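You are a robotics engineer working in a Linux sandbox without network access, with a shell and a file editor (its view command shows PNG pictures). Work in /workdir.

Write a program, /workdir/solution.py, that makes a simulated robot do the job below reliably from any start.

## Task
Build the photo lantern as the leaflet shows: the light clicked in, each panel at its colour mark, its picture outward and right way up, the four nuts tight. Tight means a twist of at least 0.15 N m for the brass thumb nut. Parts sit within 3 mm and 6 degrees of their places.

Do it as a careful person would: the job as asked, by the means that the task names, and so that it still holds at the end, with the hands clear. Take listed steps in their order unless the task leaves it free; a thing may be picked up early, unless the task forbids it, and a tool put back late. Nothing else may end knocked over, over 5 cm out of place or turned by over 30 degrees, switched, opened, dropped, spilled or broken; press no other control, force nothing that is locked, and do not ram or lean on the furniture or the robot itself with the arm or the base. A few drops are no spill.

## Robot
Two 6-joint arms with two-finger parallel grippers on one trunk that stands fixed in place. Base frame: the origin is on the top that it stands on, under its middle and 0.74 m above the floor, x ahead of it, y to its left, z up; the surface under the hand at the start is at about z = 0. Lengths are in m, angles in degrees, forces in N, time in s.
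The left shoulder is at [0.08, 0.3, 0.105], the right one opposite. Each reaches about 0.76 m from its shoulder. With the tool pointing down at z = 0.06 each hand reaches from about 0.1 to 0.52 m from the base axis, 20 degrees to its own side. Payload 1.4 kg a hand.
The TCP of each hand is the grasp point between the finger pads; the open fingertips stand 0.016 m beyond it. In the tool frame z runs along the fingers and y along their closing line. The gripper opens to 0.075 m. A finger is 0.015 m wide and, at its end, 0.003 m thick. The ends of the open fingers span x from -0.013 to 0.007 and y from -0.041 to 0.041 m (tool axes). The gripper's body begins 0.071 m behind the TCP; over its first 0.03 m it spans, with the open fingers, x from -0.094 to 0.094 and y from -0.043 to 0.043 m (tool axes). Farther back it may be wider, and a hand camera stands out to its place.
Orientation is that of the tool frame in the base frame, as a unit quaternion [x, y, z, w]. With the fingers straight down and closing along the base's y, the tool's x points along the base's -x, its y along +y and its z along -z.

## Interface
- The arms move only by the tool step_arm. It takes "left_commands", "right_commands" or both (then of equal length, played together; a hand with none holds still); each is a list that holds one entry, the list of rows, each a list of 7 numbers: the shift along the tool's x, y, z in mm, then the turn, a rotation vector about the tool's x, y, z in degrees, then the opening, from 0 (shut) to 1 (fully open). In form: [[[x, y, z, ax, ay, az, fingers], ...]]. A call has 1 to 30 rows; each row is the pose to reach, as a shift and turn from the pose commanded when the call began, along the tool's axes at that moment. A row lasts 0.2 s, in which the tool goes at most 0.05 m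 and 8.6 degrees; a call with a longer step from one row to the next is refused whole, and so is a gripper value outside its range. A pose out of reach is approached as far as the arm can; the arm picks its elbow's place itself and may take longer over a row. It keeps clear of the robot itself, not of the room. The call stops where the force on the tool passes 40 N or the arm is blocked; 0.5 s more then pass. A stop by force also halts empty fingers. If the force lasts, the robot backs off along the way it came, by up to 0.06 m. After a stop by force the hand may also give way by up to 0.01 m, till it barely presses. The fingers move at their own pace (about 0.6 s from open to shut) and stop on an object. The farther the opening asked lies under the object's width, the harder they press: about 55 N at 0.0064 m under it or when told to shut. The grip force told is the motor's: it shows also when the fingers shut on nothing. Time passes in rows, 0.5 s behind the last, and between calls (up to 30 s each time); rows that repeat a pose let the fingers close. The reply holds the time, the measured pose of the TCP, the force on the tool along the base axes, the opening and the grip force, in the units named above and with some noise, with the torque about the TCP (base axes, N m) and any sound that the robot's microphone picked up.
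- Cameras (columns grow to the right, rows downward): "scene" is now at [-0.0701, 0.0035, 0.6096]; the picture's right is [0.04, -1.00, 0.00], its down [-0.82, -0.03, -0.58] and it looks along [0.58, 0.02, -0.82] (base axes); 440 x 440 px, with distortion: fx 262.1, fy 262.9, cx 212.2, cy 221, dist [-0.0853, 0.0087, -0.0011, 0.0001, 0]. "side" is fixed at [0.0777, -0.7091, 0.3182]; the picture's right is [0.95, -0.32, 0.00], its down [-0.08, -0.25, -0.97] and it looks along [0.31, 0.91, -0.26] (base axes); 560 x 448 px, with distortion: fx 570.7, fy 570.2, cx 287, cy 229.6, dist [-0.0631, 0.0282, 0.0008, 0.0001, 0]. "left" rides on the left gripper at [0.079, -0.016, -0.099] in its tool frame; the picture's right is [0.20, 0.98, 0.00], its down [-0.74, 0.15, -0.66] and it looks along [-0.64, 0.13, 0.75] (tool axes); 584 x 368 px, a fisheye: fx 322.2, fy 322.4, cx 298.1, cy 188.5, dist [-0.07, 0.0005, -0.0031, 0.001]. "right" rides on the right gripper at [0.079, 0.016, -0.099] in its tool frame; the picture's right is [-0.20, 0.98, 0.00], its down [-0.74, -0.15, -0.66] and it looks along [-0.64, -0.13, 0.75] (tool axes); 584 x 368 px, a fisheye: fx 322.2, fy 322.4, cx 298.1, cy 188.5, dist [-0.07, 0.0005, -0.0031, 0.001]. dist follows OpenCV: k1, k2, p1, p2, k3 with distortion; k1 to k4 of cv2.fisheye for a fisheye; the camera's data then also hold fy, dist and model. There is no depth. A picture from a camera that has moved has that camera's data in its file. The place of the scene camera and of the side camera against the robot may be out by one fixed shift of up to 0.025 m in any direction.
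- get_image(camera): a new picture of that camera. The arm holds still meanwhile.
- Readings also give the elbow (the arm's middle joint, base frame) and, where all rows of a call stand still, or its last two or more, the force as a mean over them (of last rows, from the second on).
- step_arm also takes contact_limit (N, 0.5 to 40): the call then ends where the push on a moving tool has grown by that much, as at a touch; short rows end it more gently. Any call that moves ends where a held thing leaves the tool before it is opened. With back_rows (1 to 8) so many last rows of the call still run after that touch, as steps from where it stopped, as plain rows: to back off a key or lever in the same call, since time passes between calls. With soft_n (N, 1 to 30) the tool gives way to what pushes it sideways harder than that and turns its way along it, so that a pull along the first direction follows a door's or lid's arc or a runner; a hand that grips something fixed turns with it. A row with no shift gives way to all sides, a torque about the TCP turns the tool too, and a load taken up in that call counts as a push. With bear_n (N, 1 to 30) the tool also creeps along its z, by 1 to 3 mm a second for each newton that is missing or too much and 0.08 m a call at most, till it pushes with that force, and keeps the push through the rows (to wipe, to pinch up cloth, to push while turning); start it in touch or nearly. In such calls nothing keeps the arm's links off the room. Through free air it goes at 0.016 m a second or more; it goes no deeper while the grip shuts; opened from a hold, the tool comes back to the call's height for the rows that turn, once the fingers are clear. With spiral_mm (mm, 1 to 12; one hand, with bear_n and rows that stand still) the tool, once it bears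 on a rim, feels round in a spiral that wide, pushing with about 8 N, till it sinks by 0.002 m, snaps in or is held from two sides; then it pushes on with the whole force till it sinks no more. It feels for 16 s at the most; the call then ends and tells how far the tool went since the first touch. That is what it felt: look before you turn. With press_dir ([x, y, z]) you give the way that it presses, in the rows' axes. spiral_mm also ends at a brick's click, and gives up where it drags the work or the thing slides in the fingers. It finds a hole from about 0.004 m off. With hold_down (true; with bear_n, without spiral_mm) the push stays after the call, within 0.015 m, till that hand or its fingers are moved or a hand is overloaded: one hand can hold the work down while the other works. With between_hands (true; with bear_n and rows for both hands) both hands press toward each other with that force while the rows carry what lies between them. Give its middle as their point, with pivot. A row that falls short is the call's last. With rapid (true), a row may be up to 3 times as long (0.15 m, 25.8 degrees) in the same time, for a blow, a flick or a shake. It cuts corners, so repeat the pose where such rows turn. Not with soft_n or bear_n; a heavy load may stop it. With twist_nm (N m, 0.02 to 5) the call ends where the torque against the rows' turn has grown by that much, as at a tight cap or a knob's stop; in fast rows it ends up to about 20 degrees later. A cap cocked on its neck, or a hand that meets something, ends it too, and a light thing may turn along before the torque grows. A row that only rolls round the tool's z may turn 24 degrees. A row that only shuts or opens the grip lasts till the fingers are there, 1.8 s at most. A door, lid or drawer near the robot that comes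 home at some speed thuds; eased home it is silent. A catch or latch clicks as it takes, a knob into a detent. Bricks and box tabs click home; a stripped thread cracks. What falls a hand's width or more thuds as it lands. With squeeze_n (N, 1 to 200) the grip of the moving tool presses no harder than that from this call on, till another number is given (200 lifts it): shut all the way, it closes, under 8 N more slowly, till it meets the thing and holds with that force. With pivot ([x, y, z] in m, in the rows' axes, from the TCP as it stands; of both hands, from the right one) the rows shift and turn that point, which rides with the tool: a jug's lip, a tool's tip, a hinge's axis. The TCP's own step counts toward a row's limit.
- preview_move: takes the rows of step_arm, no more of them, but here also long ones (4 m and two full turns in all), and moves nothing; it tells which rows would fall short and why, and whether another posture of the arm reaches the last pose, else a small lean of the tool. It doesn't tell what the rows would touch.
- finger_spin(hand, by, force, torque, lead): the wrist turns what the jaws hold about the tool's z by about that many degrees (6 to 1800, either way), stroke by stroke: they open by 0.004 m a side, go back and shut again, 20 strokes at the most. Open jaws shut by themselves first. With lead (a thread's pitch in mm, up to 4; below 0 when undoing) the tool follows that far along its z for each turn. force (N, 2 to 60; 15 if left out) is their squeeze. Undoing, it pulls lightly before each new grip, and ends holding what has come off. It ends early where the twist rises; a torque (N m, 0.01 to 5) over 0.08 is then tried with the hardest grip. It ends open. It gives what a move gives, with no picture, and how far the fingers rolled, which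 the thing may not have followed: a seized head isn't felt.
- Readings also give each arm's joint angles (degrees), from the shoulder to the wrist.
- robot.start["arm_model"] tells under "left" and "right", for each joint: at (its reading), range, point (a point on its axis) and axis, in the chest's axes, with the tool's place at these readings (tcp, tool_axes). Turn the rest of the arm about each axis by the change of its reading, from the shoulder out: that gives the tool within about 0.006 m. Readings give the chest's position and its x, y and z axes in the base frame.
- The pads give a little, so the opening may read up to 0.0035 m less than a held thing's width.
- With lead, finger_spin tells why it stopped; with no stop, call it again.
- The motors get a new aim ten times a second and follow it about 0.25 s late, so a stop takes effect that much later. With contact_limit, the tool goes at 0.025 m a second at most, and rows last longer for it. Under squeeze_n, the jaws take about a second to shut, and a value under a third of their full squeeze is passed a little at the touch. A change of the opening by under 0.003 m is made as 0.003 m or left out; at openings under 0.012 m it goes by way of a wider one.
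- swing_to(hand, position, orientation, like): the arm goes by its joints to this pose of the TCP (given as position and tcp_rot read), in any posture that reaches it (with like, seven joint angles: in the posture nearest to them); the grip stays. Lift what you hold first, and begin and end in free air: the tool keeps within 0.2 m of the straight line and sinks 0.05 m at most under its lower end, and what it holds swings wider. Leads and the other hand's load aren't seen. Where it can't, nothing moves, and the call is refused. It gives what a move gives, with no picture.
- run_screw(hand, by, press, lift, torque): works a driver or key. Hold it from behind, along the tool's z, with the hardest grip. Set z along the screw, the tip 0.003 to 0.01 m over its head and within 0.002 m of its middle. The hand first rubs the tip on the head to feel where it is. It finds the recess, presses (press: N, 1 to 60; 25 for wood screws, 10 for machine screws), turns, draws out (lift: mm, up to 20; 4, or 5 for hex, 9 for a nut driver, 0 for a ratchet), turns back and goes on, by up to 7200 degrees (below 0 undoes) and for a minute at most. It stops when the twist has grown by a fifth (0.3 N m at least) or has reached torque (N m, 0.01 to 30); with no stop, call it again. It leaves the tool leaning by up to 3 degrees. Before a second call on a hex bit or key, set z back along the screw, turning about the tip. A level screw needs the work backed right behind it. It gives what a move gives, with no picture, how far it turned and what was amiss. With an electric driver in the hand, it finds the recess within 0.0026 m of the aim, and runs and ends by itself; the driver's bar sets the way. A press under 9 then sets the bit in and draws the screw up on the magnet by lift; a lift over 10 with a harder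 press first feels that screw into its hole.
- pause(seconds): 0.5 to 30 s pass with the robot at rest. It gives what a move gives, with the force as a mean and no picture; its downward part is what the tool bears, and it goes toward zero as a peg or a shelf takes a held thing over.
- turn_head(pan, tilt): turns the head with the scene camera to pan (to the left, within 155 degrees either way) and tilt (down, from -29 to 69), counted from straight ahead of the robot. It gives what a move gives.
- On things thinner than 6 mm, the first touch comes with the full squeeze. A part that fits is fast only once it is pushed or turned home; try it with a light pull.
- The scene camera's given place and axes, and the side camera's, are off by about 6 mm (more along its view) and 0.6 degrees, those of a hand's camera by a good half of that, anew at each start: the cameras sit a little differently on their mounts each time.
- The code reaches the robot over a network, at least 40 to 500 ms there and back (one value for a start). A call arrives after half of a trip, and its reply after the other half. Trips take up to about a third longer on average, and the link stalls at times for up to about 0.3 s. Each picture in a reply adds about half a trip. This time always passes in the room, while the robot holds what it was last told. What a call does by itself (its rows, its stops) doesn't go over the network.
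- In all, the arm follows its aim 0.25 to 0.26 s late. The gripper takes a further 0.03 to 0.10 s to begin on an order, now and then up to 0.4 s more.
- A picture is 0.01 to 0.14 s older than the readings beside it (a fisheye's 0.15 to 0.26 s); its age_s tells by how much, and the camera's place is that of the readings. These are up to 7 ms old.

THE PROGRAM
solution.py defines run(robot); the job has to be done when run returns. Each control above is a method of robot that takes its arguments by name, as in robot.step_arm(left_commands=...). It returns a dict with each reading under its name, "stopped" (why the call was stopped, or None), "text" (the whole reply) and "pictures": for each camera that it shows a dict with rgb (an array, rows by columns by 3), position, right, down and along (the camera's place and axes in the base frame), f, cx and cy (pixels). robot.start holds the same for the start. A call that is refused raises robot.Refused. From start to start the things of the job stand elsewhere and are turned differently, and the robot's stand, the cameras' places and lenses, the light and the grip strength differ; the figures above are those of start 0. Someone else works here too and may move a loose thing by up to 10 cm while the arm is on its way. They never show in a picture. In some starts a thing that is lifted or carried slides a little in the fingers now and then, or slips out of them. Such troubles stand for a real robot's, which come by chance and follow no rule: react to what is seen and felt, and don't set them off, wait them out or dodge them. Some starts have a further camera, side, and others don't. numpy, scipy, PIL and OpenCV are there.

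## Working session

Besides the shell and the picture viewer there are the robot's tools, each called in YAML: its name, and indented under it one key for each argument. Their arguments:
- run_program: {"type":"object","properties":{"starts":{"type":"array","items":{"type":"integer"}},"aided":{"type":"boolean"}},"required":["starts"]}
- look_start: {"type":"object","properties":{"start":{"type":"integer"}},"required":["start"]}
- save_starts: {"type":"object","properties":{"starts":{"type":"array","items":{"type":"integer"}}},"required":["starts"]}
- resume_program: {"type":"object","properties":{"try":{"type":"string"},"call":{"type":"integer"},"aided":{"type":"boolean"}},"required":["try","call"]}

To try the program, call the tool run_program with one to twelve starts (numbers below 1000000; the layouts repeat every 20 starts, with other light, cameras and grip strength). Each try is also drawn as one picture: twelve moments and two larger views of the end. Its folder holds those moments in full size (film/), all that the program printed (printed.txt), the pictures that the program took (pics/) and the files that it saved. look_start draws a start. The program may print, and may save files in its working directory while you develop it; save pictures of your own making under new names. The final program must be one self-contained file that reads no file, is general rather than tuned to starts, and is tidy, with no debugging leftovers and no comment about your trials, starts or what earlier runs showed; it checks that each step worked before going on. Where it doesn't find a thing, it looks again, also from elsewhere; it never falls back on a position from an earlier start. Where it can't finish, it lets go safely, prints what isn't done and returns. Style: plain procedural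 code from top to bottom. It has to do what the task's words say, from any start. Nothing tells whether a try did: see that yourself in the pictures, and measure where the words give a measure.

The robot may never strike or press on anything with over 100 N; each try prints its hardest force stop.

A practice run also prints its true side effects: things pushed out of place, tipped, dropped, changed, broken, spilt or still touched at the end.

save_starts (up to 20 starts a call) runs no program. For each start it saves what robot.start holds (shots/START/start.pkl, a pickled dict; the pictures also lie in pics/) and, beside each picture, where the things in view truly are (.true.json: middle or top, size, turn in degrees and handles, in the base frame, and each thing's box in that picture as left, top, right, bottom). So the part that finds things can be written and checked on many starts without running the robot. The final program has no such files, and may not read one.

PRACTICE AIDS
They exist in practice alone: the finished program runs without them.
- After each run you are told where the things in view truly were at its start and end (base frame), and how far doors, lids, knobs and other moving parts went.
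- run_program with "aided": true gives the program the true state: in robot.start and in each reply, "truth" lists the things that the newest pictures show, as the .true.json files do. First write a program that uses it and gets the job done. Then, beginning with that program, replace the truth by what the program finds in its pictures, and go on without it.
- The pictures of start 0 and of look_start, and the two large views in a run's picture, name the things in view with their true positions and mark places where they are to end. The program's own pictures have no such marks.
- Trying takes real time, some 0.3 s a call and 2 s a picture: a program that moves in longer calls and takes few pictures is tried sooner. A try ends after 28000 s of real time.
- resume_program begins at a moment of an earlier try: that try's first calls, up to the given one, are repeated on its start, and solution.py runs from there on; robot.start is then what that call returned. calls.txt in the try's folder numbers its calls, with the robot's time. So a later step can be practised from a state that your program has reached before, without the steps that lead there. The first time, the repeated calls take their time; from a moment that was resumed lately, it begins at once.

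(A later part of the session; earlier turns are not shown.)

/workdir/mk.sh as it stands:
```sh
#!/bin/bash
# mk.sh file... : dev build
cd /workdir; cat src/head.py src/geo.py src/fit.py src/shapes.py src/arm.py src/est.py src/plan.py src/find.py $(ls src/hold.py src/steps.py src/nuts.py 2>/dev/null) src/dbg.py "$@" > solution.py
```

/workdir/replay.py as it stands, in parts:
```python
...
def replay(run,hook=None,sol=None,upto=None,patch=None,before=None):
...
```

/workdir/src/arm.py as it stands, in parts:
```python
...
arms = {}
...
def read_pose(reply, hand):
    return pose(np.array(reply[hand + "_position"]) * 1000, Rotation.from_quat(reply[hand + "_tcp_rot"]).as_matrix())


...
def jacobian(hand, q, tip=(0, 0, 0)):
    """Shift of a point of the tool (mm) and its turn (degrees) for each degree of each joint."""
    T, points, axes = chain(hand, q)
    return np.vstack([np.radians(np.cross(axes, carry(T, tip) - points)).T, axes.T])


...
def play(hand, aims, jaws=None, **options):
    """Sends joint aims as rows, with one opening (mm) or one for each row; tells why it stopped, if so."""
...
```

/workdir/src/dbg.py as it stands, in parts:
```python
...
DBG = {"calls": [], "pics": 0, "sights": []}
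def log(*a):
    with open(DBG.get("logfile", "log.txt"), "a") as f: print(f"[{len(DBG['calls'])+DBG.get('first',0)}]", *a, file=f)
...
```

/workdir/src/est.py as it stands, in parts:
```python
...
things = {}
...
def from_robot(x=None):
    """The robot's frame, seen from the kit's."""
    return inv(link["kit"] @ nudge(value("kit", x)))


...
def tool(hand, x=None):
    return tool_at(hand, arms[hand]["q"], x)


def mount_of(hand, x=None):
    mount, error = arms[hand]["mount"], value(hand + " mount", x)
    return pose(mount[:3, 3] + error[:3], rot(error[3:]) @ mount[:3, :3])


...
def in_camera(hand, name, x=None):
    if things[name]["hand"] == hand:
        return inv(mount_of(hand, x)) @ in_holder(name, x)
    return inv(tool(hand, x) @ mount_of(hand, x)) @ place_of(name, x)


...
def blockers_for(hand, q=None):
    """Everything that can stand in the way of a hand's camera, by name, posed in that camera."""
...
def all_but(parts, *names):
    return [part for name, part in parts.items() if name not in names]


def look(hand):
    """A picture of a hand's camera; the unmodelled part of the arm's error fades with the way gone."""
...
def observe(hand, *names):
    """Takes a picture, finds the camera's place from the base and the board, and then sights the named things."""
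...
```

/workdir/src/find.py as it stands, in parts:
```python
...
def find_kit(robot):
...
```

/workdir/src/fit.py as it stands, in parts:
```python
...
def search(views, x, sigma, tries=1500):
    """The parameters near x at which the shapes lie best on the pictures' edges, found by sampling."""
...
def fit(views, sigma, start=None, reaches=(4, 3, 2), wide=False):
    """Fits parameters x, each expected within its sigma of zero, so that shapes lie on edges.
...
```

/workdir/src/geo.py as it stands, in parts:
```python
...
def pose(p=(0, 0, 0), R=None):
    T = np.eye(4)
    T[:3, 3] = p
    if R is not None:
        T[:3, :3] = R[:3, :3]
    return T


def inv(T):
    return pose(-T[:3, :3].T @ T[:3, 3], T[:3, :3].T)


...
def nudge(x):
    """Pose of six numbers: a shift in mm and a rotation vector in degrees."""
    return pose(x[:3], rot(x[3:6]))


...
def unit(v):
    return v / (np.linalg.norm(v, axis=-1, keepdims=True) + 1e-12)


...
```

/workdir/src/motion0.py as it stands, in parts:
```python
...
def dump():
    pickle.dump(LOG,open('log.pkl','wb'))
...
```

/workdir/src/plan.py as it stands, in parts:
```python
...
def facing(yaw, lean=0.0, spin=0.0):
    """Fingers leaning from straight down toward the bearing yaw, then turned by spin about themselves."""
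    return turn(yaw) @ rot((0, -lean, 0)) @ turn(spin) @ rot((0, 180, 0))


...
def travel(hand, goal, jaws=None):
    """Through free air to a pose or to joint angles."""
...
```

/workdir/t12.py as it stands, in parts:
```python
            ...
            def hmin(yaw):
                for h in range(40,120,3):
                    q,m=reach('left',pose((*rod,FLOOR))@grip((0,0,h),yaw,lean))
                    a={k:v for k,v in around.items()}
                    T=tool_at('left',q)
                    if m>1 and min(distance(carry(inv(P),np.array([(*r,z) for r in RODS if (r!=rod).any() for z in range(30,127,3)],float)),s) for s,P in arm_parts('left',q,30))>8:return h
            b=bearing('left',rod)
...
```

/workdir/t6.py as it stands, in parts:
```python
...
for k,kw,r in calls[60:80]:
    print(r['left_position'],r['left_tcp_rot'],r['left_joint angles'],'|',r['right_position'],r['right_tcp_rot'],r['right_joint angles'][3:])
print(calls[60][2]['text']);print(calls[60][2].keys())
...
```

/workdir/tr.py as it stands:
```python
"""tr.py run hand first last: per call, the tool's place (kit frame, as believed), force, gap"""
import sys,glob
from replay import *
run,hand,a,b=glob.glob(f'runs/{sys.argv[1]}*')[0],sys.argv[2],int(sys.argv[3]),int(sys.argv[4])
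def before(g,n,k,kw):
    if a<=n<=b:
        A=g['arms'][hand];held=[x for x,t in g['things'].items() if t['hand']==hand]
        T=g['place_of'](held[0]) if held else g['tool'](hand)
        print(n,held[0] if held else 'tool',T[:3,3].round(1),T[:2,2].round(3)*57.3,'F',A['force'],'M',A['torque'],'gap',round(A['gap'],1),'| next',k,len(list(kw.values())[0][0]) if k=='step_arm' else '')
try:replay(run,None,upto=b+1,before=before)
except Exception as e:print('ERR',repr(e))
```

```bash
cd /workdir && export OMP_NUM_THREADS=1; python3 tr.py 011_start1 left 94 104; python3 sv.py runs/011_start1 post 95 107 500 4
```

```text
94 post 1 [ 57.7 221.7  35.4] [ 0.17 -0.29] F [1.1 0.1 0.5] M [ 0.01 -0.02 -0.01] gap 19.6 | next step_arm 21
95 post 1 [ 43.3 -35.4 132.6] [ 0.23 -1.83] F [ 0.1  2.8 -1.8] M [ 0.08 -0.03 -0.03] gap 19.3 | next step_arm 7
96 post 1 [ 43.5 -35.9 131.5] [-0.63 -0.92] F [-1.   2.9 -0.1] M [0.1  0.05 0.02] gap 19.3 | next step_arm 7
97 post 1 [ 44.  -37.2 130.9] [-0.34 -0.8 ] F [0.  1.5 1.2] M [0.14 0.15 0.05] gap 19.3 | next get_image 
98 post 1 [ 44.7 -35.8 130.3] [-0.57 -1.03] F [0.  1.5 1.2] M [0.14 0.15 0.05] gap 19.3 | next get_image 
99 post 1 [ 44.9 -36.6 130.2] [-0.69 -0.52] F [0.  1.5 1.2] M [0.14 0.15 0.05] gap 19.3 | next step_arm 7
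100 post 1 [ 45.  -43.3 129.2] [-0.46 -0.06] F [-1.7  2.4 -0.8] M [ 0.16  0.02 -0.02] gap 19.3 | next step_arm 7
101 post 1 [ 44.6 -45.  128.9] [-0.4   0.17] F [-0.3  0.7  0.3] M [0.11 0.   0.02] gap 19.3 | next step_arm 6
102 post 1 [ 44.9 -45.9 122.3] [ 0.34 -0.23] F [-0.7  2.5  3.9] M [ 0.12  0.02 -0.01] gap 19.3 | next step_arm 7
103 post 1 [ 44.8 -46.3 128.2] [-0.34  0.57] F [-0.9  2.4 -0.6] M [ 0.08 -0.01  0.01] gap 19.3 | next step_arm 7
104 post 1 [ 44.8 -45.5 128.4] [-0.46  0.11] F [-1.3  1.7 -0.2] M [ 0.1  -0.01  0.01] gap 19.3 | next get_image 
4
```

View /workdir/view/a.png

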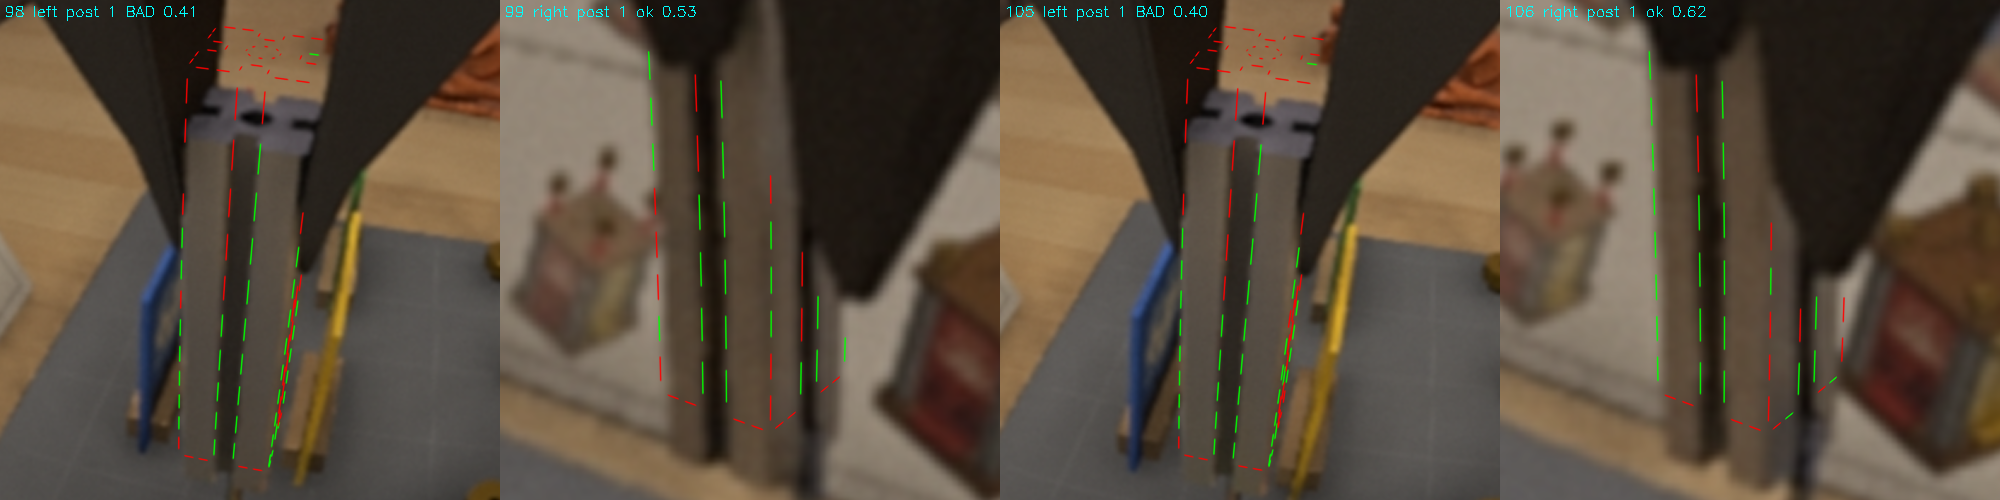

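```bash
cd /workdir && export OMP_NUM_THREADS=1; python3 sv.py runs/011_start4 light 24 40 400 3; python3 tr.py 011_start4 right 25 30;  python3 tr.py 011_start4 right 40 46
```

```text
6
25 tool [117.6 -75.5  66.6] [ 5.5  13.47] F [-0.5  0.6 -0.5] M [-0.03 -0.01 -0.01] gap 58.0 | next step_arm 6
26 tool [118.6 -74.9  31.2] [ 5.33 13.52] F [1.8 1.2 0.3] M [ 0.    0.03 -0.05] gap 58.0 | next get_image 
27 tool [118.  -74.6  30.7] [ 5.33 13.52] F [1.8 1.2 0.3] M [ 0.    0.03 -0.05] gap 58.0 | next step_arm 1
28 tool [118.8 -74.1  28.1] [ 5.56 13.64] F [-1.8  0.4 -0.5] M [-0.01  0.03 -0.02] gap 58.0 | next step_arm 3
29 light [119.3 -69.4  10. ] [ 0.06 -0.11] F [ 0.  -0.8 -0.3] M [-0.02  0.    0.01] gap 42.4 | next step_arm 4
30 light [117.5 -70.1  40.8] [0.4  0.06] F [-2.  -0.4 -0.5] M [-0.01 -0.03 -0.02] gap 42.4 | next step_arm 18
40 light [ 1.   0.5 28.2] [-0.23 -0.17] F [-0.5  0.1  1.8] M [-0.06 -0.04 -0.02] gap 42.4 | next step_arm 3
41 light [ 0.9 -0.1 27.5] [-0.11  0.06] F [ 0.9  1.5 11.6] M [-0.21 -0.02 -0.04] gap 42.4 | next step_arm 3
42 light [ 0.6 -0.7 26.7] [0.06 0.34] F [-0.5 -1.1 18.2] M [-0.08 -0.07  0.01] gap 42.4 | next step_arm 3
43 light [-0.7 -2.4 24.6] [0.34 0.74] F [ 0.3 -0.4 25.4] M [-0.2  -0.04 -0.14] gap 42.4 | next step_arm 3
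44 light [-1.4 -3.4 20.4] [0.63 1.15] F [-0.2 -0.3 31.9] M [-0.24  0.   -0.07] gap 42.4 | next step_arm 3
45 light [ 1.6  0.1 28.3] [-0.46 -0.06] F [-0.4  0.4  3.7] M [-0.07 -0.06  0.  ] gap 42.4 | next step_arm 7
46 light [-1.   1.5 34.9] [-0.57 -0.46] F [-0.3  1.5 -0.3] M [-0.01  0.    0.01] gap 42.4 | next step_arm 7
```

View /workdir/view/a.png

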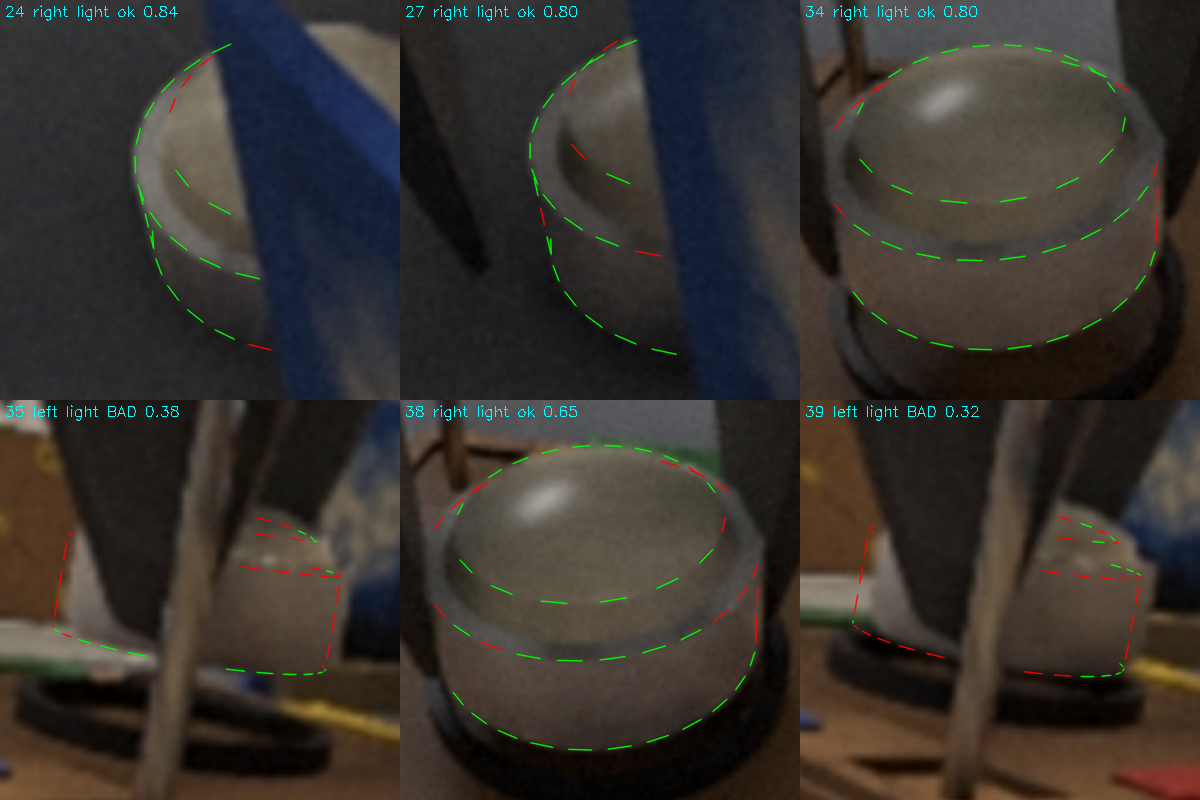

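```bash
cd /workdir && export OMP_NUM_THREADS=1; cat > t13.py <<'EOF'
from replay import *
import re
def segd(a,b,c,d):
    s=np.linspace(0,1,25)[:,None];P=a+(b-a)*s;Q=c+(d-c)*s
    return np.linalg.norm(P[:,None]-Q[None],axis=2).min()
for run in ('011_start0','011_start4','011_start1'):
    st,calls=pickle.load(open(f'runs/{run}/log.pkl','rb'));last=[0]
    def before(g,n,k,kw):
        if n<24:return
        r=calls[n-1][2];m=re.search(r'meet the other arm; short by ([\d.]+)',r['text'])
        if 'left_position' not in r:return
        A=g['arms'];L=g['arm_parts']('left',A['left']['q'],A['left']['gap']);R=g['arm_parts']('right',A['right']['q'],A['right']['gap'])
        D=np.array([[max(g['distance'](g['carry'](g['inv'](T2)@T1,s1['points']),s2),g['distance'](g['carry'](g['inv'](T1)@T2,s2['points']),s1)) for s2,T2 in R] for s1,T1 in L])
        if (m and n-last[0]>25) or (not m and D.min()<45 and n-last[0]>12):
            last[0]=n;i,j=np.unravel_index(D.argmin(),D.shape)
            C={}
            for h in A:
                T,p,_=g['chain'](h,A[h]['q']);C[h]=[p[2],p[3],p[4],p[5],g['carry'](T,(-44,0,-70)),T[:3,3]]
            S=np.array([[segd(C['left'][a],C['left'][a+1],C['right'][b],C['right'][b+1]) for b in range(5)] for a in range(5)])
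            print(run,n,'BLOCK' if m else 'free ',m[1] if m else '',round(D.min()),(i,j),'axis dist',round(S.min()),np.unravel_index(S.argmin(),S.shape))
    try:replay('runs/'+run,None,before=before,patch=lambda g:None)
    except Exception as e:pass
EOF
python3 t13.py | sed 's/np.int64//g'
```

```text
011_start0 33 free   37 ((1), (3)) axis dist 92 ((4), (4))
011_start0 46 free   42 ((3), (3)) axis dist 93 ((4), (4))
011_start0 72 BLOCK 0.032 4 ((6), (4)) axis dist 97 ((0), (1))
011_start0 87 free   2 ((6), (4)) axis dist 96 ((0), (1))
011_start0 108 free   1 ((6), (4)) axis dist 96 ((0), (1))
011_start0 129 free   2 ((6), (4)) axis dist 96 ((0), (1))
011_start0 150 free   1 ((6), (4)) axis dist 96 ((0), (1))
011_start4 67 free   42 ((3), (2)) axis dist 137 ((4), (4))
011_start4 80 free   27 ((6), (4)) axis dist 127 ((0), (1))
011_start4 103 free   -6 ((0), (2)) axis dist 125 ((0), (1))
011_start4 118 free   11 ((5), (2)) axis dist 123 ((1), (3))
011_start4 144 BLOCK 0.029 30 ((5), (4)) axis dist 117 ((0), (1))
011_start4 170 BLOCK 0.032 28 ((5), (4)) axis dist 115 ((0), (1))
011_start4 196 BLOCK 0.032 26 ((6), (4)) axis dist 114 ((0), (1))
011_start4 215 free   26 ((6), (4)) axis dist 114 ((0), (1))
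011_start1 33 free   42 ((1), (3)) axis dist 94 ((4), (4))
011_start1 46 free   40 ((3), (3)) axis dist 88 ((4), (4))
011_start1 59 free   45 ((1), (3)) axis dist 96 ((4), (4))
011_start1 77 free   43 ((3), (3)) axis dist 90 ((4), (4))
011_start1 95 free   -4 ((1), (3)) axis dist 117 ((3), (4))
011_start1 108 free   -2 ((1), (3)) axis dist 117 ((3), (4))
011_start1 121 free   12 ((1), (3)) axis dist 117 ((3), (4))
```

```bash
cd /workdir && export OMP_NUM_THREADS=1; python3 sv.py runs/011_start0 base 34 39 600 2; python3 - <<'EOF'
import pickle
st,calls=pickle.load(open('/workdir/runs/011_start0/log.pkl','rb'))
for n in (34,37,38,39):
    r=calls[n-1][2];print(n,calls[n-1][0],r.get('time'),[(k,{a:b for a,b in p.items() if a in('age_s','position')}) for k,p in r.get('pictures',{}).items()],r.get('left_position'))
EOF
```

```text
4
34 get_image None [('left', {'position': array([0.2497, 0.1043, 0.1223]), 'age_s': 0.252})] None
37 step_arm 74.8 [] [0.3243, 0.0131, 0.0654]
38 get_image None [('left', {'position': array([0.2499, 0.1044, 0.1135]), 'age_s': 0.221})] None
39 get_image None [('right', {'position': array([ 0.1634, -0.1368,  0.0712]), 'age_s': 0.198})] None
```

View /workdir/view/a.png

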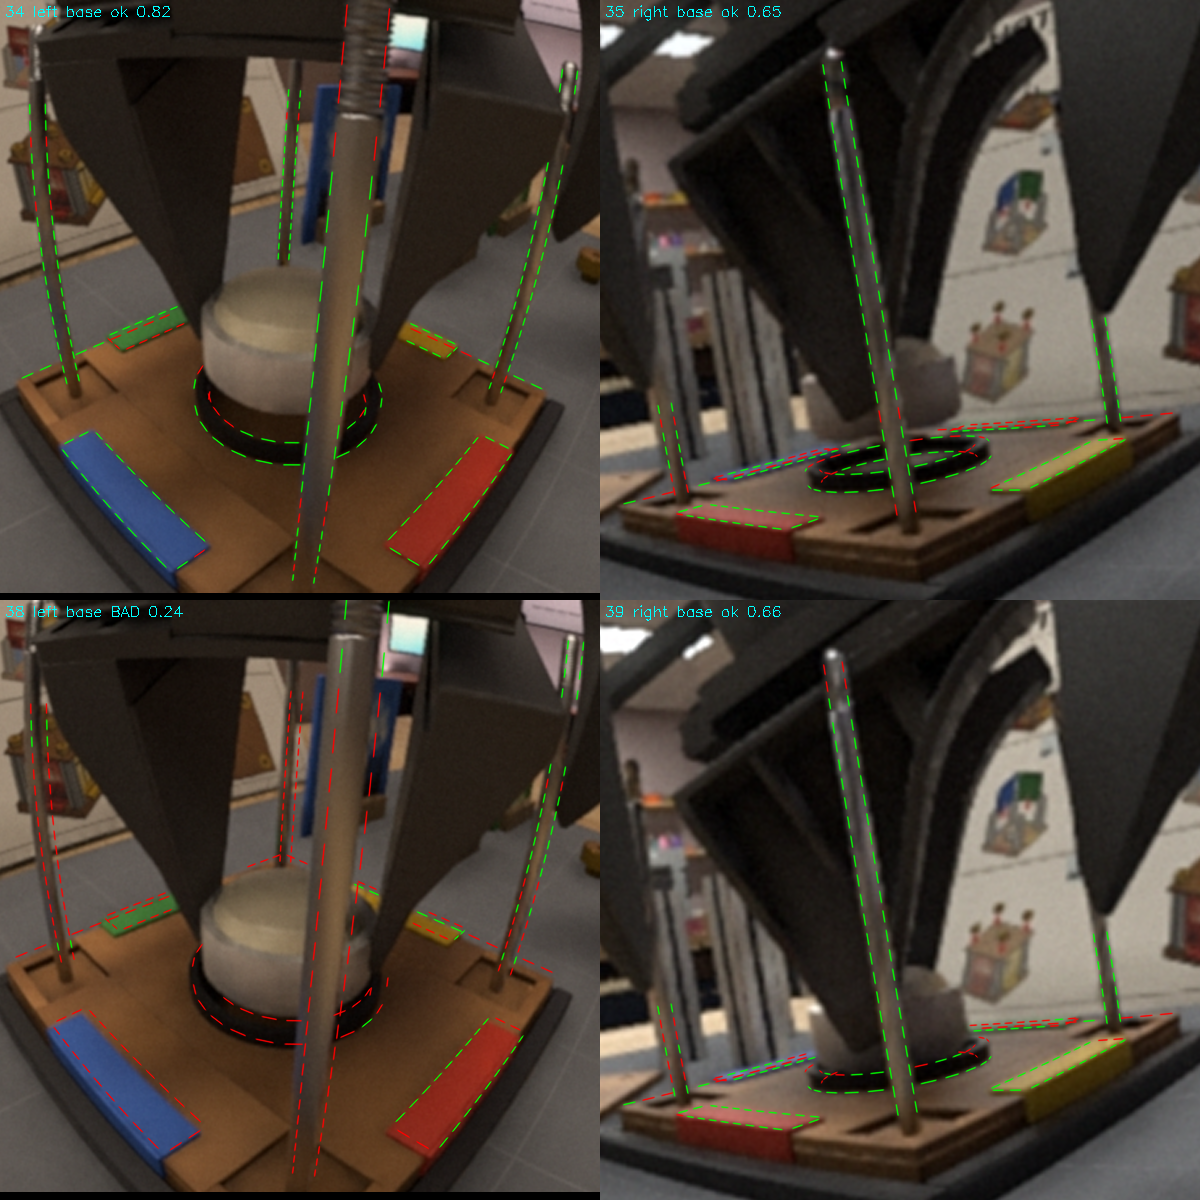

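```bash
cd /workdir && cat src/exp4.py; sed -n 1,40p src/exp3.py | cut -c1-200; ls runs; for r in runs/007* runs/008*; do echo $r; sed -n '/^def main/,/^def run/p' $r/solution.py | head -30; done | head -70
```

```text
def main(robot):
    set_up_arms(robot)
    h='left';A=arms[h];rng=np.random.default_rng(1);out=[]
    def go(tag,aims):
        play(h,list(aims));T=chain(h,A['q'])[0];U=chain(h,aims[-1])[0]
        out.append((tag,A['q']-aims[-1],np.r_[T[:3,3]-U[:3,3],rvec(T@inv(U))]))
    T0=A['home']
    q1=solve(h,lambda q:chain(h,q)[0],pose(T0[:3,3]+(-6,0,45),rot((0,-12,0))@T0[:3,:3]),A['q'])[0]
    go('mv',joint_path(h,A['q'],q1))
    q0=solve(h,lambda q:chain(h,q)[0],pose((300,90,225),facing(0,30)),q1)[0]
    go('mv',joint_path(h,q1,q0)+[q0])
    v=np.array([1,-1,-1,1,-1,-1.])
    pats={'plain':[0,0],'d1.0x12':[(-1)**i*(1-0.8*i/12) for i in range(12)]+[0],
      'd0.8x6h2':[(-1)**i*0.8*(1-0.8*i/6) for i in range(6) for _ in (0,1)]+[0],
      'd0.7x14h2':[(-1)**i*0.7*(1-0.8*i/14) for i in range(14) for _ in (0,1)]+[0],
      'step1':[1,1,1,0,0],'step.7':[.8,.8,.8,0,0],'ramp4':[1,1,1,.75,.5,.25,0],'ramp10':[1,1,1]+list(np.linspace(.9,0,10)),
      'ramp2x6':[1,2,2,2]+list(np.linspace(1.67,0,6)),'d.5x10':[(-1)**i*.5 for i in range(10)]+[0],'d.8x5':[.8,-.7,.6,-.5,.4,0]}
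    for name,p in pats.items():
        for k in range(9):
            t=q0+rng.normal(0,0.3,6)
            go(name,[t+v*a for a in p])
    pickle.dump(out,open('f.pkl','wb'))
def main(robot):
    find_kit(robot)
    checkpoint('kit')
    rng=np.random.default_rng(0)
    h='left'
    T=pose((-45,45,215),facing(0,30))
    sweep(h,T)
    for k in range(6):
        T=pose(T[:3,3]+rng.normal(0,1.2,3),rot(rng.normal(0,0.7,3))@T[:3,:3])
        log('target');settle(h,T,0.2,(40,0,70))
        if k<2:
            q=arms[h]['q'].copy();note_reply(robot.pause(seconds=5));log('creep',arms[h]['q']-q)
    log('lag',arms[h]['lag'])
    # gripper pictures
    for jaws in (75,20):
      for yaw,lean,spin in ((-45,15,-100),(-45,15,-45),(-45,15,0),(-45,15,45),(-45,15,95),(-45,50,0),(-45,50,60)):
        if jaws==20 and spin not in (-45,45):continue
        T=pose((-70,100,190),facing(yaw,lean,spin))
        if reach('left',T)[1]<1:log('skip',spin);continue
        sweep('left',T,jaws)
        V=view_pose('right',(-80,100,215),facing(80,45),290,14)
        log('view',V[:3,3],reach('right',V)[1])
        if reach('right',V)[1]>1:sweep('right',V,75)
        sight_fixed(look('left'));pic=look('right');sight_fixed(pic)
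        DBG.setdefault('g',[]).append((pic['n'],inv(camera('right'))@tool('left'),arms['left']['gap'],inv(tool('left'))@camera('left')))
    pickle.dump(DBG['g'],open('g.pkl','wb'))
    sweep('left',rest_pose('left'),75);sweep('right',rest_pose('right'))
    out=[]
    B=np.array([333,30,0])
    for h,tg in (('left',(274,211,28)),('left',(469,67,23)),('left',(425,215,60)),('right',(286,-185,19)),('right',(205,-65,11)),('right',(390,-176,50))):
        tg=np.array(tg)-B
        for yaw,lean,d in ((0,15,150),(-60,25,150),(60,25,150)):
            T=view_pose(h,tg,facing(bearing(h,tg)+yaw*0.3,lean,yaw),d,12)
            low=150 if tg[0]>0 else 75
            T=view_pose(h,tg,T[:3,:3],d+max(0,low-T[2,3])*1.4,12)
            if reach(h,T)[1]<1:log('skip',tg,yaw);continue
            up=T.copy();up[2,3]=max(up[2,3],170)
            sweep(h,up);follow(h,straight_path(h,T)+[need(h,T)]);pic=look(h);sight_fixed(pic);out.append((pic['n'],h,camera(h),tool(h)));follow(h,straight_path(h,up))
        sweep(h,rest_pose(h))
    pickle.dump(out,open('o.pkl','wb'))
003_start0
004_start0
004_start1
005_start2
005_start4
005_start7
006_start0
007_start0
007_start1
008_start0
008_start1
009_start0
010_start0
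011_start0
011_start1
011_start4
runs/007_start0
def main(robot):
    set_up_arms(robot)
    h='left';A=arms[h];rng=np.random.default_rng(1);out=[]
    def go(tag,aims):
        play(h,list(aims));out.append((tag,np.array(aims),A['q'].copy(),link['reply']['time'],A['force']))
    T0=A['home']
    q1=solve(h,lambda q:chain(h,q)[0],pose(T0[:3,3]+(-6,0,45),rot((0,-12,0))@T0[:3,:3]),A['q'])[0]
    go('mv',joint_path(h,A['q'],q1))
    q0=solve(h,lambda q:chain(h,q)[0],pose((300,90,225),facing(0,30)),q1)[0]
    go('mv',joint_path(h,q1,q0)+[q0])
    x=0
    for d in [0.07]*22+[-0.07]*36:
        x+=d;go('ramp',[q0+x])
    for s in (0.5,0.7,1.0,1.5,2.5):
        for n in (1,8):
            for sg in (1,-1):
                a=A['aim'];b=q0+sg*s
                go(f'step {s} {n}',[a+(b-a)*(k+1)/n for k in range(n)])
                go('hold',[b])
    for amp,n,hold in ((0,1,1),(1.2,12,1),(1.0,8,2),(2.0,20,1),(1.0,15,2)):
        for k in range(8):
            t=q0+rng.normal(0,0.6,6)
            aims=[t+(-1)**i*amp*(1-0.8*i/n) for i in range(n) for _ in range(hold)][:29]+[t]
            go(f'dither {amp} {n} {hold}',aims)
    pickle.dump(out,open('f.pkl','wb'))
runs/007_start1
def main(robot):
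    set_up_arms(robot)
    h='left';A=arms[h];rng=np.random.default_rng(1);out=[]
    def go(tag,aims):
        play(h,list(aims));out.append((tag,np.array(aims),A['q'].copy(),link['reply']['time'],A['force']))
    T0=A['home']
    q1=solve(h,lambda q:chain(h,q)[0],pose(T0[:3,3]+(-6,0,45),rot((0,-12,0))@T0[:3,:3]),A['q'])[0]
    go('mv',joint_path(h,A['q'],q1))
    q0=solve(h,lambda q:chain(h,q)[0],pose((300,90,225),facing(0,30)),q1)[0]
    go('mv',joint_path(h,q1,q0)+[q0])
    x=0
    for d in [0.07]*22+[-0.07]*36:
        x+=d;go('ramp',[q0+x])
    for s in (0.5,0.7,1.0,1.5,2.5):
        for n in (1,8):
            for sg in (1,-1):
                a=A['aim'];b=q0+sg*s
                go(f'step {s} {n}',[a+(b-a)*(k+1)/n for k in range(n)])
                go('hold',[b])
    for amp,n,hold in ((0,1,1),(1.2,12,1),(1.0,8,2),(2.0,20,1),(1.0,15,2)):
        for k in range(8):
            t=q0+rng.normal(0,0.6,6)
            aims=[t+(-1)**i*amp*(1-0.8*i/n) for i in range(n) for _ in range(hold)][:29]+[t]
            go(f'dither {amp} {n} {hold}',aims)
    pickle.dump(out,open('f.pkl','wb'))
runs/008_start0
def main(robot):
    set_up_arms(robot)
    h='left';A=arms[h];rng=np.random.default_rng(1);out=[]
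    def go(tag,aims):
        play(h,list(aims));T=chain(h,A['q'])[0];U=chain(h,aims[-1])[0]
        out.append((tag,A['q']-aims[-1],np.r_[T[:3,3]-U[:3,3],rvec(T@inv(U))]))
    T0=A['home']
    q1=solve(h,lambda q:chain(h,q)[0],pose(T0[:3,3]+(-6,0,45),rot((0,-12,0))@T0[:3,:3]),A['q'])[0]
    go('mv',joint_path(h,A['q'],q1))
    q0=solve(h,lambda q:chain(h,q)[0],pose((300,90,225),facing(0,30)),q1)[0]
    go('mv',joint_path(h,q1,q0)+[q0])
    v=np.array([1,-1,-1,1,-1,-1.])
    pats={'plain':[0,0],'d1.0x12':[(-1)**i*(1-0.8*i/12) for i in range(12)]+[0],
      'd0.8x6h2':[(-1)**i*0.8*(1-0.8*i/6) for i in range(6) for _ in (0,1)]+[0],
      'd0.7x14h2':[(-1)**i*0.7*(1-0.8*i/14) for i in range(14) for _ in (0,1)]+[0],
      'step1':[1,1,1,0,0],'step.7':[.8,.8,.8,0,0],'ramp4':[1,1,1,.75,.5,.25,0],'ramp10':[1,1,1]+list(np.linspace(.9,0,10)),
      'ramp2x6':[1,2,2,2]+list(np.linspace(1.67,0,6)),'d.5x10':[(-1)**i*.5 for i in range(10)]+[0],'d.8x5':[.8,-.7,.6,-.5,.4,0]}
```

```bash
cd /workdir && python3 - <<'EOF'
import pickle,numpy as np
np.set_printoptions(suppress=True,linewidth=200,precision=2)
o=[r for r in pickle.load(open('runs/007_start0/f.pkl','rb')) if r[0]=='ramp']
q=np.array([r[2] for r in o]);d=np.diff(q,axis=0)
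for j in range(6):print('j',j+1,' '.join(f'{abs(v)*100:2.0f}' if abs(v)>.025 else ' .' for v in d[:,j]))
EOF
```

```text
Traceback (most recent call last):
  File "<stdin>", line 3, in <module>
FileNotFoundError: [Errno 2] No such file or directory: 'runs/007_start0/f.pkl'
```

```bash
cd /workdir && ls runs/007_start0 runs/007_start1 | head -20; python3 - <<'EOF'
import pickle,numpy as np
for run in ('007_start0','007_start1'):
    st,calls=pickle.load(open(f'runs/{run}/log.pkl','rb'))
    q=np.array([c[2]['left_joint angles'] for c in calls[2:60]])[:,[0,1,3,4,5,6]];d=np.diff(q,axis=0)
    for j in range(6):print('j',j+1,''.join(f'{abs(v)*10:2.0f}' if abs(v)>.025 else ' .' for v in d[:,j]))
EOF
```

```text
runs/007_start0:
calls.txt
film
film.png
log.pkl
log.txt
pics
printed.txt
solution.py

runs/007_start1:
calls.txt
film
film.png
log.pkl
log.txt
pics
printed.txt
solution.py
j 1  1 2 1 . 2 2 1 1 3 . 2 1 . 1 1 2 1 1 2 . . . 1 . 1 1 1 . 1 2 1 . . . . . 3 1 1 1 . 2 1 1 . . . . 1 1 3 1 1 2 . . 2
j 2  . . 1 . . . . 3 . . . 1 . 2 2 . 1 . 1 1 1 . 3 1 1 . . . 4 . . . 1 . 1 . 2 1 . . 1 1 3 . 2 . 1 . . 4 . . . 1 1 . 3
j 3  . 1 . . 1 2 . 3 . . 2 . . . 2 1 1 . 1 . 1 . 3 . 1 . 1 . 1 . 3 . 1 1 . 1 . . 5 . 4 . . . . . . 1 . . . 5 . . . . .
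j 4  . 1 2 . . . . 1 2 . . 1 . 1 . 2 2 . . 1 . . 2 . 4 1 1 . 4 . . . 1 . . . 3 . . . 1 . 3 . 2 . 1 . . 5 . 1 . 1 2 . 2
j 5  1 . 2 . 1 2 . 1 3 1 1 1 . 2 . 3 1 . 3 1 . . . . . . 1 . . 1 1 1 . . 1 . 2 . 2 1 1 1 2 1 . . 1 . . 2 1 2 . 3 . . .
j 6  1 2 1 . 1 1 1 1 1 . 1 . . 4 1 2 . . 1 . . . . . . . . . 4 1 1 . . . . . 2 1 . 1 . 2 1 1 . . . . 1 1 2 . . 4 1 . 1
j 1  . . 1 1 1 . 3 . 3 1 . . 2 2 . . 1 . 1 1 . . 1 . 1 . . 2 1 1 . 1 1 1 1 3 1 . . 2 1 2 . 2 . . 1 2 . 2 2 2 1 . 2 1 .
j 2  2 4 1 1 . . 2 . 1 . . . . 1 . . 6 1 1 2 . . . . 2 . . 1 . . . 3 . . . 2 . 1 3 . 1 1 . . . 2 . . 1 . 5 . . . . 1 .
j 3  2 5 . 2 4 . 1 . 1 2 . 6 . . . . . . . . . . . . . . . 2 1 2 . 2 1 1 . 2 1 2 . 1 1 5 . 2 . . . . 2 . 3 . 1 3 4 . .
j 4  . 1 1 3 1 . 3 1 2 . 1 1 . 1 . . 5 . . 3 . . 1 . 2 . . . . 1 . 5 . 1 1 2 2 . 2 1 . 1 1 . 1 2 . 1 2 1 5 . 1 1 . 2 1
j 5  1 1 1 1 . . 1 . 3 . . 2 3 1 . . . . . 2 . . 2 . . . . 2 . 1 . . . . . 4 . 2 1 3 1 1 1 . 1 1 . 3 1 2 1 1 . 1 1 3 .
j 6  . 1 1 . 1 . 1 . 6 . . . 1 1 . . . . 1 5 . . . . . 1 . 1 1 2 . 1 1 1 1 1 1 3 . 2 . . . 1 . . 1 1 4 1 1 1 . . 1 4 .
```

```bash
cd /workdir && cat > src/exp7.py <<'EOF'
def main(robot):
    find_kit(robot)
    h='left';A=arms[h];out=[]
    travel(h,pose((30,-10,165),facing(-35,22)))
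    q=A['goal'].copy();observe(h);observe(h)
    def shot(tag):
        pic=look(h);T=in_camera(h,'base');sh=things['base']['shape']
        s=np.array([1.5,1.5,1.5,.3,.3,.3])
        z,cov,share,n=fit([(pic,sh,lambda z:T@nudge(z),all_but(blockers_for(h),'base'))],s,wide=True)
        true=inv(T@nudge(z))@inv(mount_of(h))
        out.append((tag,A['q'].copy(),A['slack'].copy(),true,tool(h),share))
    ways=np.array([1,-1,-1,1,-1,-1.])
    for name,ks in (('ramp4',(1,1,1,.75,.5,.25,0)),('ramp8',(1,1,1,.8,.6,.45,.3,.2,.1,.05,0))):
        for k in range(9):
            play(h,[q+ways*a for a in ks]);shot(name)
    steps=[]
    for j in (4,3,0):
        for d in [.05]*14+[-.05]*22+[.15]*6:
            aim=A['aim'].copy();aim[j]+=d
            play(h,[aim]);steps.append((j,d,read_pose(DBG['calls'][-1][2],h)[:3,3],jacobian(h,A['q'])[:3,j]))
        shot('after%d'%j)
    pickle.dump((out,steps,jacobian(h,q),from_robot()),open('f.pkl','wb'))
EOF
./mk.sh src/exp7.py
```

```text
(no output)
```

run_program:
  starts: [0,1]

```text
start 0: the program ran to its end; ended at 225 s after 190 calls; force stops 0; side effects: none; picture: runs/012_start0/film.png
truly, at the start (base frame, m): lantern post middle [0.457, 0.18, 0.056], turned -90.0 degrees; red lantern panel middle [0.425, -0.23, 0.054], turned -90.0 degrees; lantern post middle [0.395, 0.18, 0.056], turned -90.0 degrees; yellow lantern panel middle [0.359, -0.122, 0.054], turned -90.0 degrees; lantern post middle [0.457, 0.25, 0.056], turned -90.0 degrees; green lantern panel middle [0.359, -0.23, 0.054], turned -90.0 degrees; lantern post middle [0.395, 0.25, 0.056], turned -90.0 degrees; blue lantern panel middle [0.425, -0.122, 0.054], turned -90.0 degrees; lantern roof middle [0.274, 0.211, 0.028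], turned -46.0 degrees; lantern puck light middle [0.469, 0.067, 0.023], turned -5.0 degrees; brass thumb nut middle [0.205, -0.065, 0.011], turned 93.0 degrees; brass thumb nut middle [0.226, -0.124, 0.019], turned -26.0 degrees; brass thumb nut middle [0.286, -0.185, 0.019], turned 178.0 degrees; brass thumb nut middle [0.267, -0.254, 0.019], turned -90.0 degrees; lantern base middle [0.333, 0.03, 0.068], turned -90.0 degrees; lantern kit board middle [0.355, 0.03, 0.013], turned -90.0 degrees
truly, at the end (base frame, m): lantern post middle [0.457, 0.18, 0.056], turned -90.0 degrees; red lantern panel middle [0.425, -0.23, 0.054], turned -90.0 degrees; lantern post middle [0.395, 0.18, 0.056], turned -90.0 degrees; yellow lantern panel middle [0.359, -0.122, 0.054], turned -90.0 degrees; lantern post middle [0.457, 0.25, 0.056], turned -90.0 degrees; green lantern panel middle [0.359, -0.23, 0.054], turned -90.0 degrees; lantern post middle [0.395, 0.25, 0.056], turned -90.0 degrees; blue lantern panel middle [0.425, -0.122, 0.054], turned -90.0 degrees; lantern roof middle [0.274, 0.211, 0.028], turned -46.0 degrees; lantern puck light middle [0.469, 0.067, 0.023], turned -5.0 degrees; brass thumb nut middle [0.205, -0.065, 0.011], turned 93.0 degrees; brass thumb nut middle [0.226, -0.124, 0.019], turned -26.0 degrees; brass thumb nut middle [0.286, -0.185, 0.019], turned 178.0 degrees; brass thumb nut middle [0.267, -0.254, 0.019], turned -90.0 degrees; lantern base middle [0.333, 0.03, 0.068], turned -90.0 degrees; lantern kit board middle [0.355, 0.03, 0.013], turned -90.0 degrees

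start 1: the program ran to its end; ended at 230 s after 190 calls; force stops 0; side effects: none; picture: runs/012_start1/film.png
truly, at the start (base frame, m): lantern post middle [0.407, 0.18, 0.056], turned -90.0 degrees; red lantern panel middle [0.375, -0.23, 0.054], turned -90.0 degrees; lantern post middle [0.345, 0.18, 0.056], turned -90.0 degrees; yellow lantern panel middle [0.309, -0.122, 0.054], turned -90.0 degrees; lantern post middle [0.407, 0.25, 0.056], turned -90.0 degrees; green lantern panel middle [0.309, -0.23, 0.054], turned -90.0 degrees; lantern post middle [0.345, 0.25, 0.056], turned -90.0 degrees; blue lantern panel middle [0.375, -0.122, 0.054], turned -90.0 degrees; lantern roof middle [0.239, 0.308, 0.028], turned -66.0 degrees; lantern puck light middle [0.393, -0.022, 0.023], turned -101.0 degrees; brass thumb nut middle [0.232, -0.075, 0.019], turned 100.0 degrees; brass thumb nut middle [0.209, -0.173, 0.019], turned 111.0 degrees; brass thumb nut middle [0.129, -0.197, 0.009], turned 71.0 degrees; brass thumb nut middle [0.217, -0.254, 0.019], turned -90.0 degrees; lantern base middle [0.283, 0.03, 0.068], turned -90.0 degrees; lantern kit board middle [0.305, 0.03, 0.013], turned -90.0 degrees
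truly, at the end (base frame, m): lantern post middle [0.407, 0.18, 0.056], turned -90.0 degrees; red lantern panel middle [0.375, -0.23, 0.054], turned -90.0 degrees; lantern post middle [0.345, 0.18, 0.056], turned -90.0 degrees; yellow lantern panel middle [0.309, -0.122, 0.054], turned -90.0 degrees; lantern post middle [0.407, 0.25, 0.056], turned -90.0 degrees; green lantern panel middle [0.309, -0.23, 0.054], turned -90.0 degrees; lantern post middle [0.345, 0.25, 0.056], turned -90.0 degrees; blue lantern panel middle [0.375, -0.122, 0.054], turned -90.0 degrees; lantern roof middle [0.239, 0.308, 0.028], turned -66.0 degrees; lantern puck light middle [0.393, -0.022, 0.023], turned -101.0 degrees; brass thumb nut middle [0.232, -0.075, 0.019], turned 100.0 degrees; brass thumb nut middle [0.209, -0.173, 0.019], turned 111.0 degrees; brass thumb nut middle [0.129, -0.197, 0.009], turned 71.0 degrees; brass thumb nut middle [0.217, -0.254, 0.019], turned -90.0 degrees; lantern base middle [0.283, 0.03, 0.068], turned -90.0 degrees; lantern kit board middle [0.305, 0.03, 0.013], turned -90.0 degrees
```

```bash
cd /workdir && cat > t14.py <<'EOF'
from dev import *
for run in sorted(glob.glob('runs/012_*')):
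    out,steps,J,F=pickle.load(open(run+'/f.pkl','rb'))
    t=unit(F[:3,:3]@J[:3,0]);r=np.cross(t,(0,0,1))
    for tag in ('ramp4','ramp8','after'):
        o=[x for x in out if x[0].startswith(tag)]
        e=np.array([x[3][:3,3]-x[4][:3,3] for x in o]);p=np.array([x[3][:3,3] for x in o]);p-=p.mean(0)
        print(tag,'unseen tang',(e@t).round(1),'rad sd',(e@r).std().round(2),'z sd',e[:,2].std().round(2),'| true sd t,r,z',(p@t).std().round(2),(p@r).std().round(2),p[:,2].std().round(2))
    for j in (4,3,0):
        s=[x for x in steps if x[0]==j];p=np.array([x[2] for x in s]);u=unit(s[0][3]);d=np.diff(p,axis=0)
        print('j',j+1,'mm/deg',np.linalg.norm(s[0][3]).round(1),' '.join(f'{v*10:.0f}' for v in d@u),'| off',np.abs(d-np.outer(d@u,u)).max().round(1))
EOF
python3 t14.py
```

```text
ramp4 unseen tang [0.5 0.7 0.7 0.7 0.5 0.5 0.4 0.4 1.5] rad sd 0.17 z sd 0.24 | true sd t,r,z 0.28 0.24 0.73
ramp8 unseen tang [ 0.3  0.3 -0.1  0.8  1.6  0.5  0.6  0.6  0.3] rad sd 0.11 z sd 0.23 | true sd t,r,z 0.4 0.42 0.63
after unseen tang [-0.   0.7 -0. ] rad sd 0.2 z sd 0.39 | true sd t,r,z 0.44 0.74 0.89
j 5 mm/deg 2.9 1 1 0 1 21 -5 -0 0 0 -0 0 0 -0 1 0 0 -0 0 0 0 -0 0 0 -7 0 0 0 1 -1 -1 0 1 -18 15 -1 2 -1 8 -4 6 19 | off 1.2
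j 4 mm/deg 4.3 -0 0 -1 0 17 -0 0 -0 2 -1 1 1 0 0 0 2 0 -0 0 0 0 -9 1 -0 0 -14 0 0 0 -4 0 0 0 0 0 -1 3 1 12 3 1 | off 2.3
j 1 mm/deg 7.4 -1 6 1 4 0 5 0 1 8 9 -1 7 0 1 -2 0 -5 1 -7 3 -7 1 -5 -4 2 -1 -6 0 -6 -10 -1 -8 -1 -5 1 -1 15 -8 16 1 3 | off 1.2
ramp4 unseen tang [ 0.   0.   0.2  0.2  0.2  0.5 -0.2  0.3  0.2] rad sd 0.1 z sd 0.25 | true sd t,r,z 0.9 0.36 0.33
ramp8 unseen tang [ 0.2  0.2 -0.2  0.1 -0.2  0.2  0.   0.3 -0.1] rad sd 0.18 z sd 0.17 | true sd t,r,z 0.44 0.38 0.78
after unseen tang [-0.3  0.  -0.7] rad sd 0.13 z sd 0.22 | true sd t,r,z 0.38 1.1 0.55
j 5 mm/deg 2.9 -3 4 -4 8 -3 1 6 0 -4 -1 0 5 1 0 0 -0 -3 6 -4 -7 1 10 -4 5 -8 0 -6 3 -1 1 -5 1 2 3 -8 1 1 6 -1 7 0 | off 1.0
j 4 mm/deg 4.3 0 0 19 -11 0 1 5 4 0 -0 11 5 0 -1 -1 -0 -0 -0 -0 -2 -8 0 -0 -7 -0 0 -0 -5 -1 -8 0 -2 -2 -1 -10 -1 2 18 2 1 0 | off 1.3
j 1 mm/deg 6.7 7 -2 11 0 0 8 2 0 0 1 9 1 -1 0 -5 1 3 -5 -3 0 0 -6 -4 -8 5 1 -6 -1 1 -4 -9 0 0 0 -1 7 -5 6 4 8 11 | off 0.6
```

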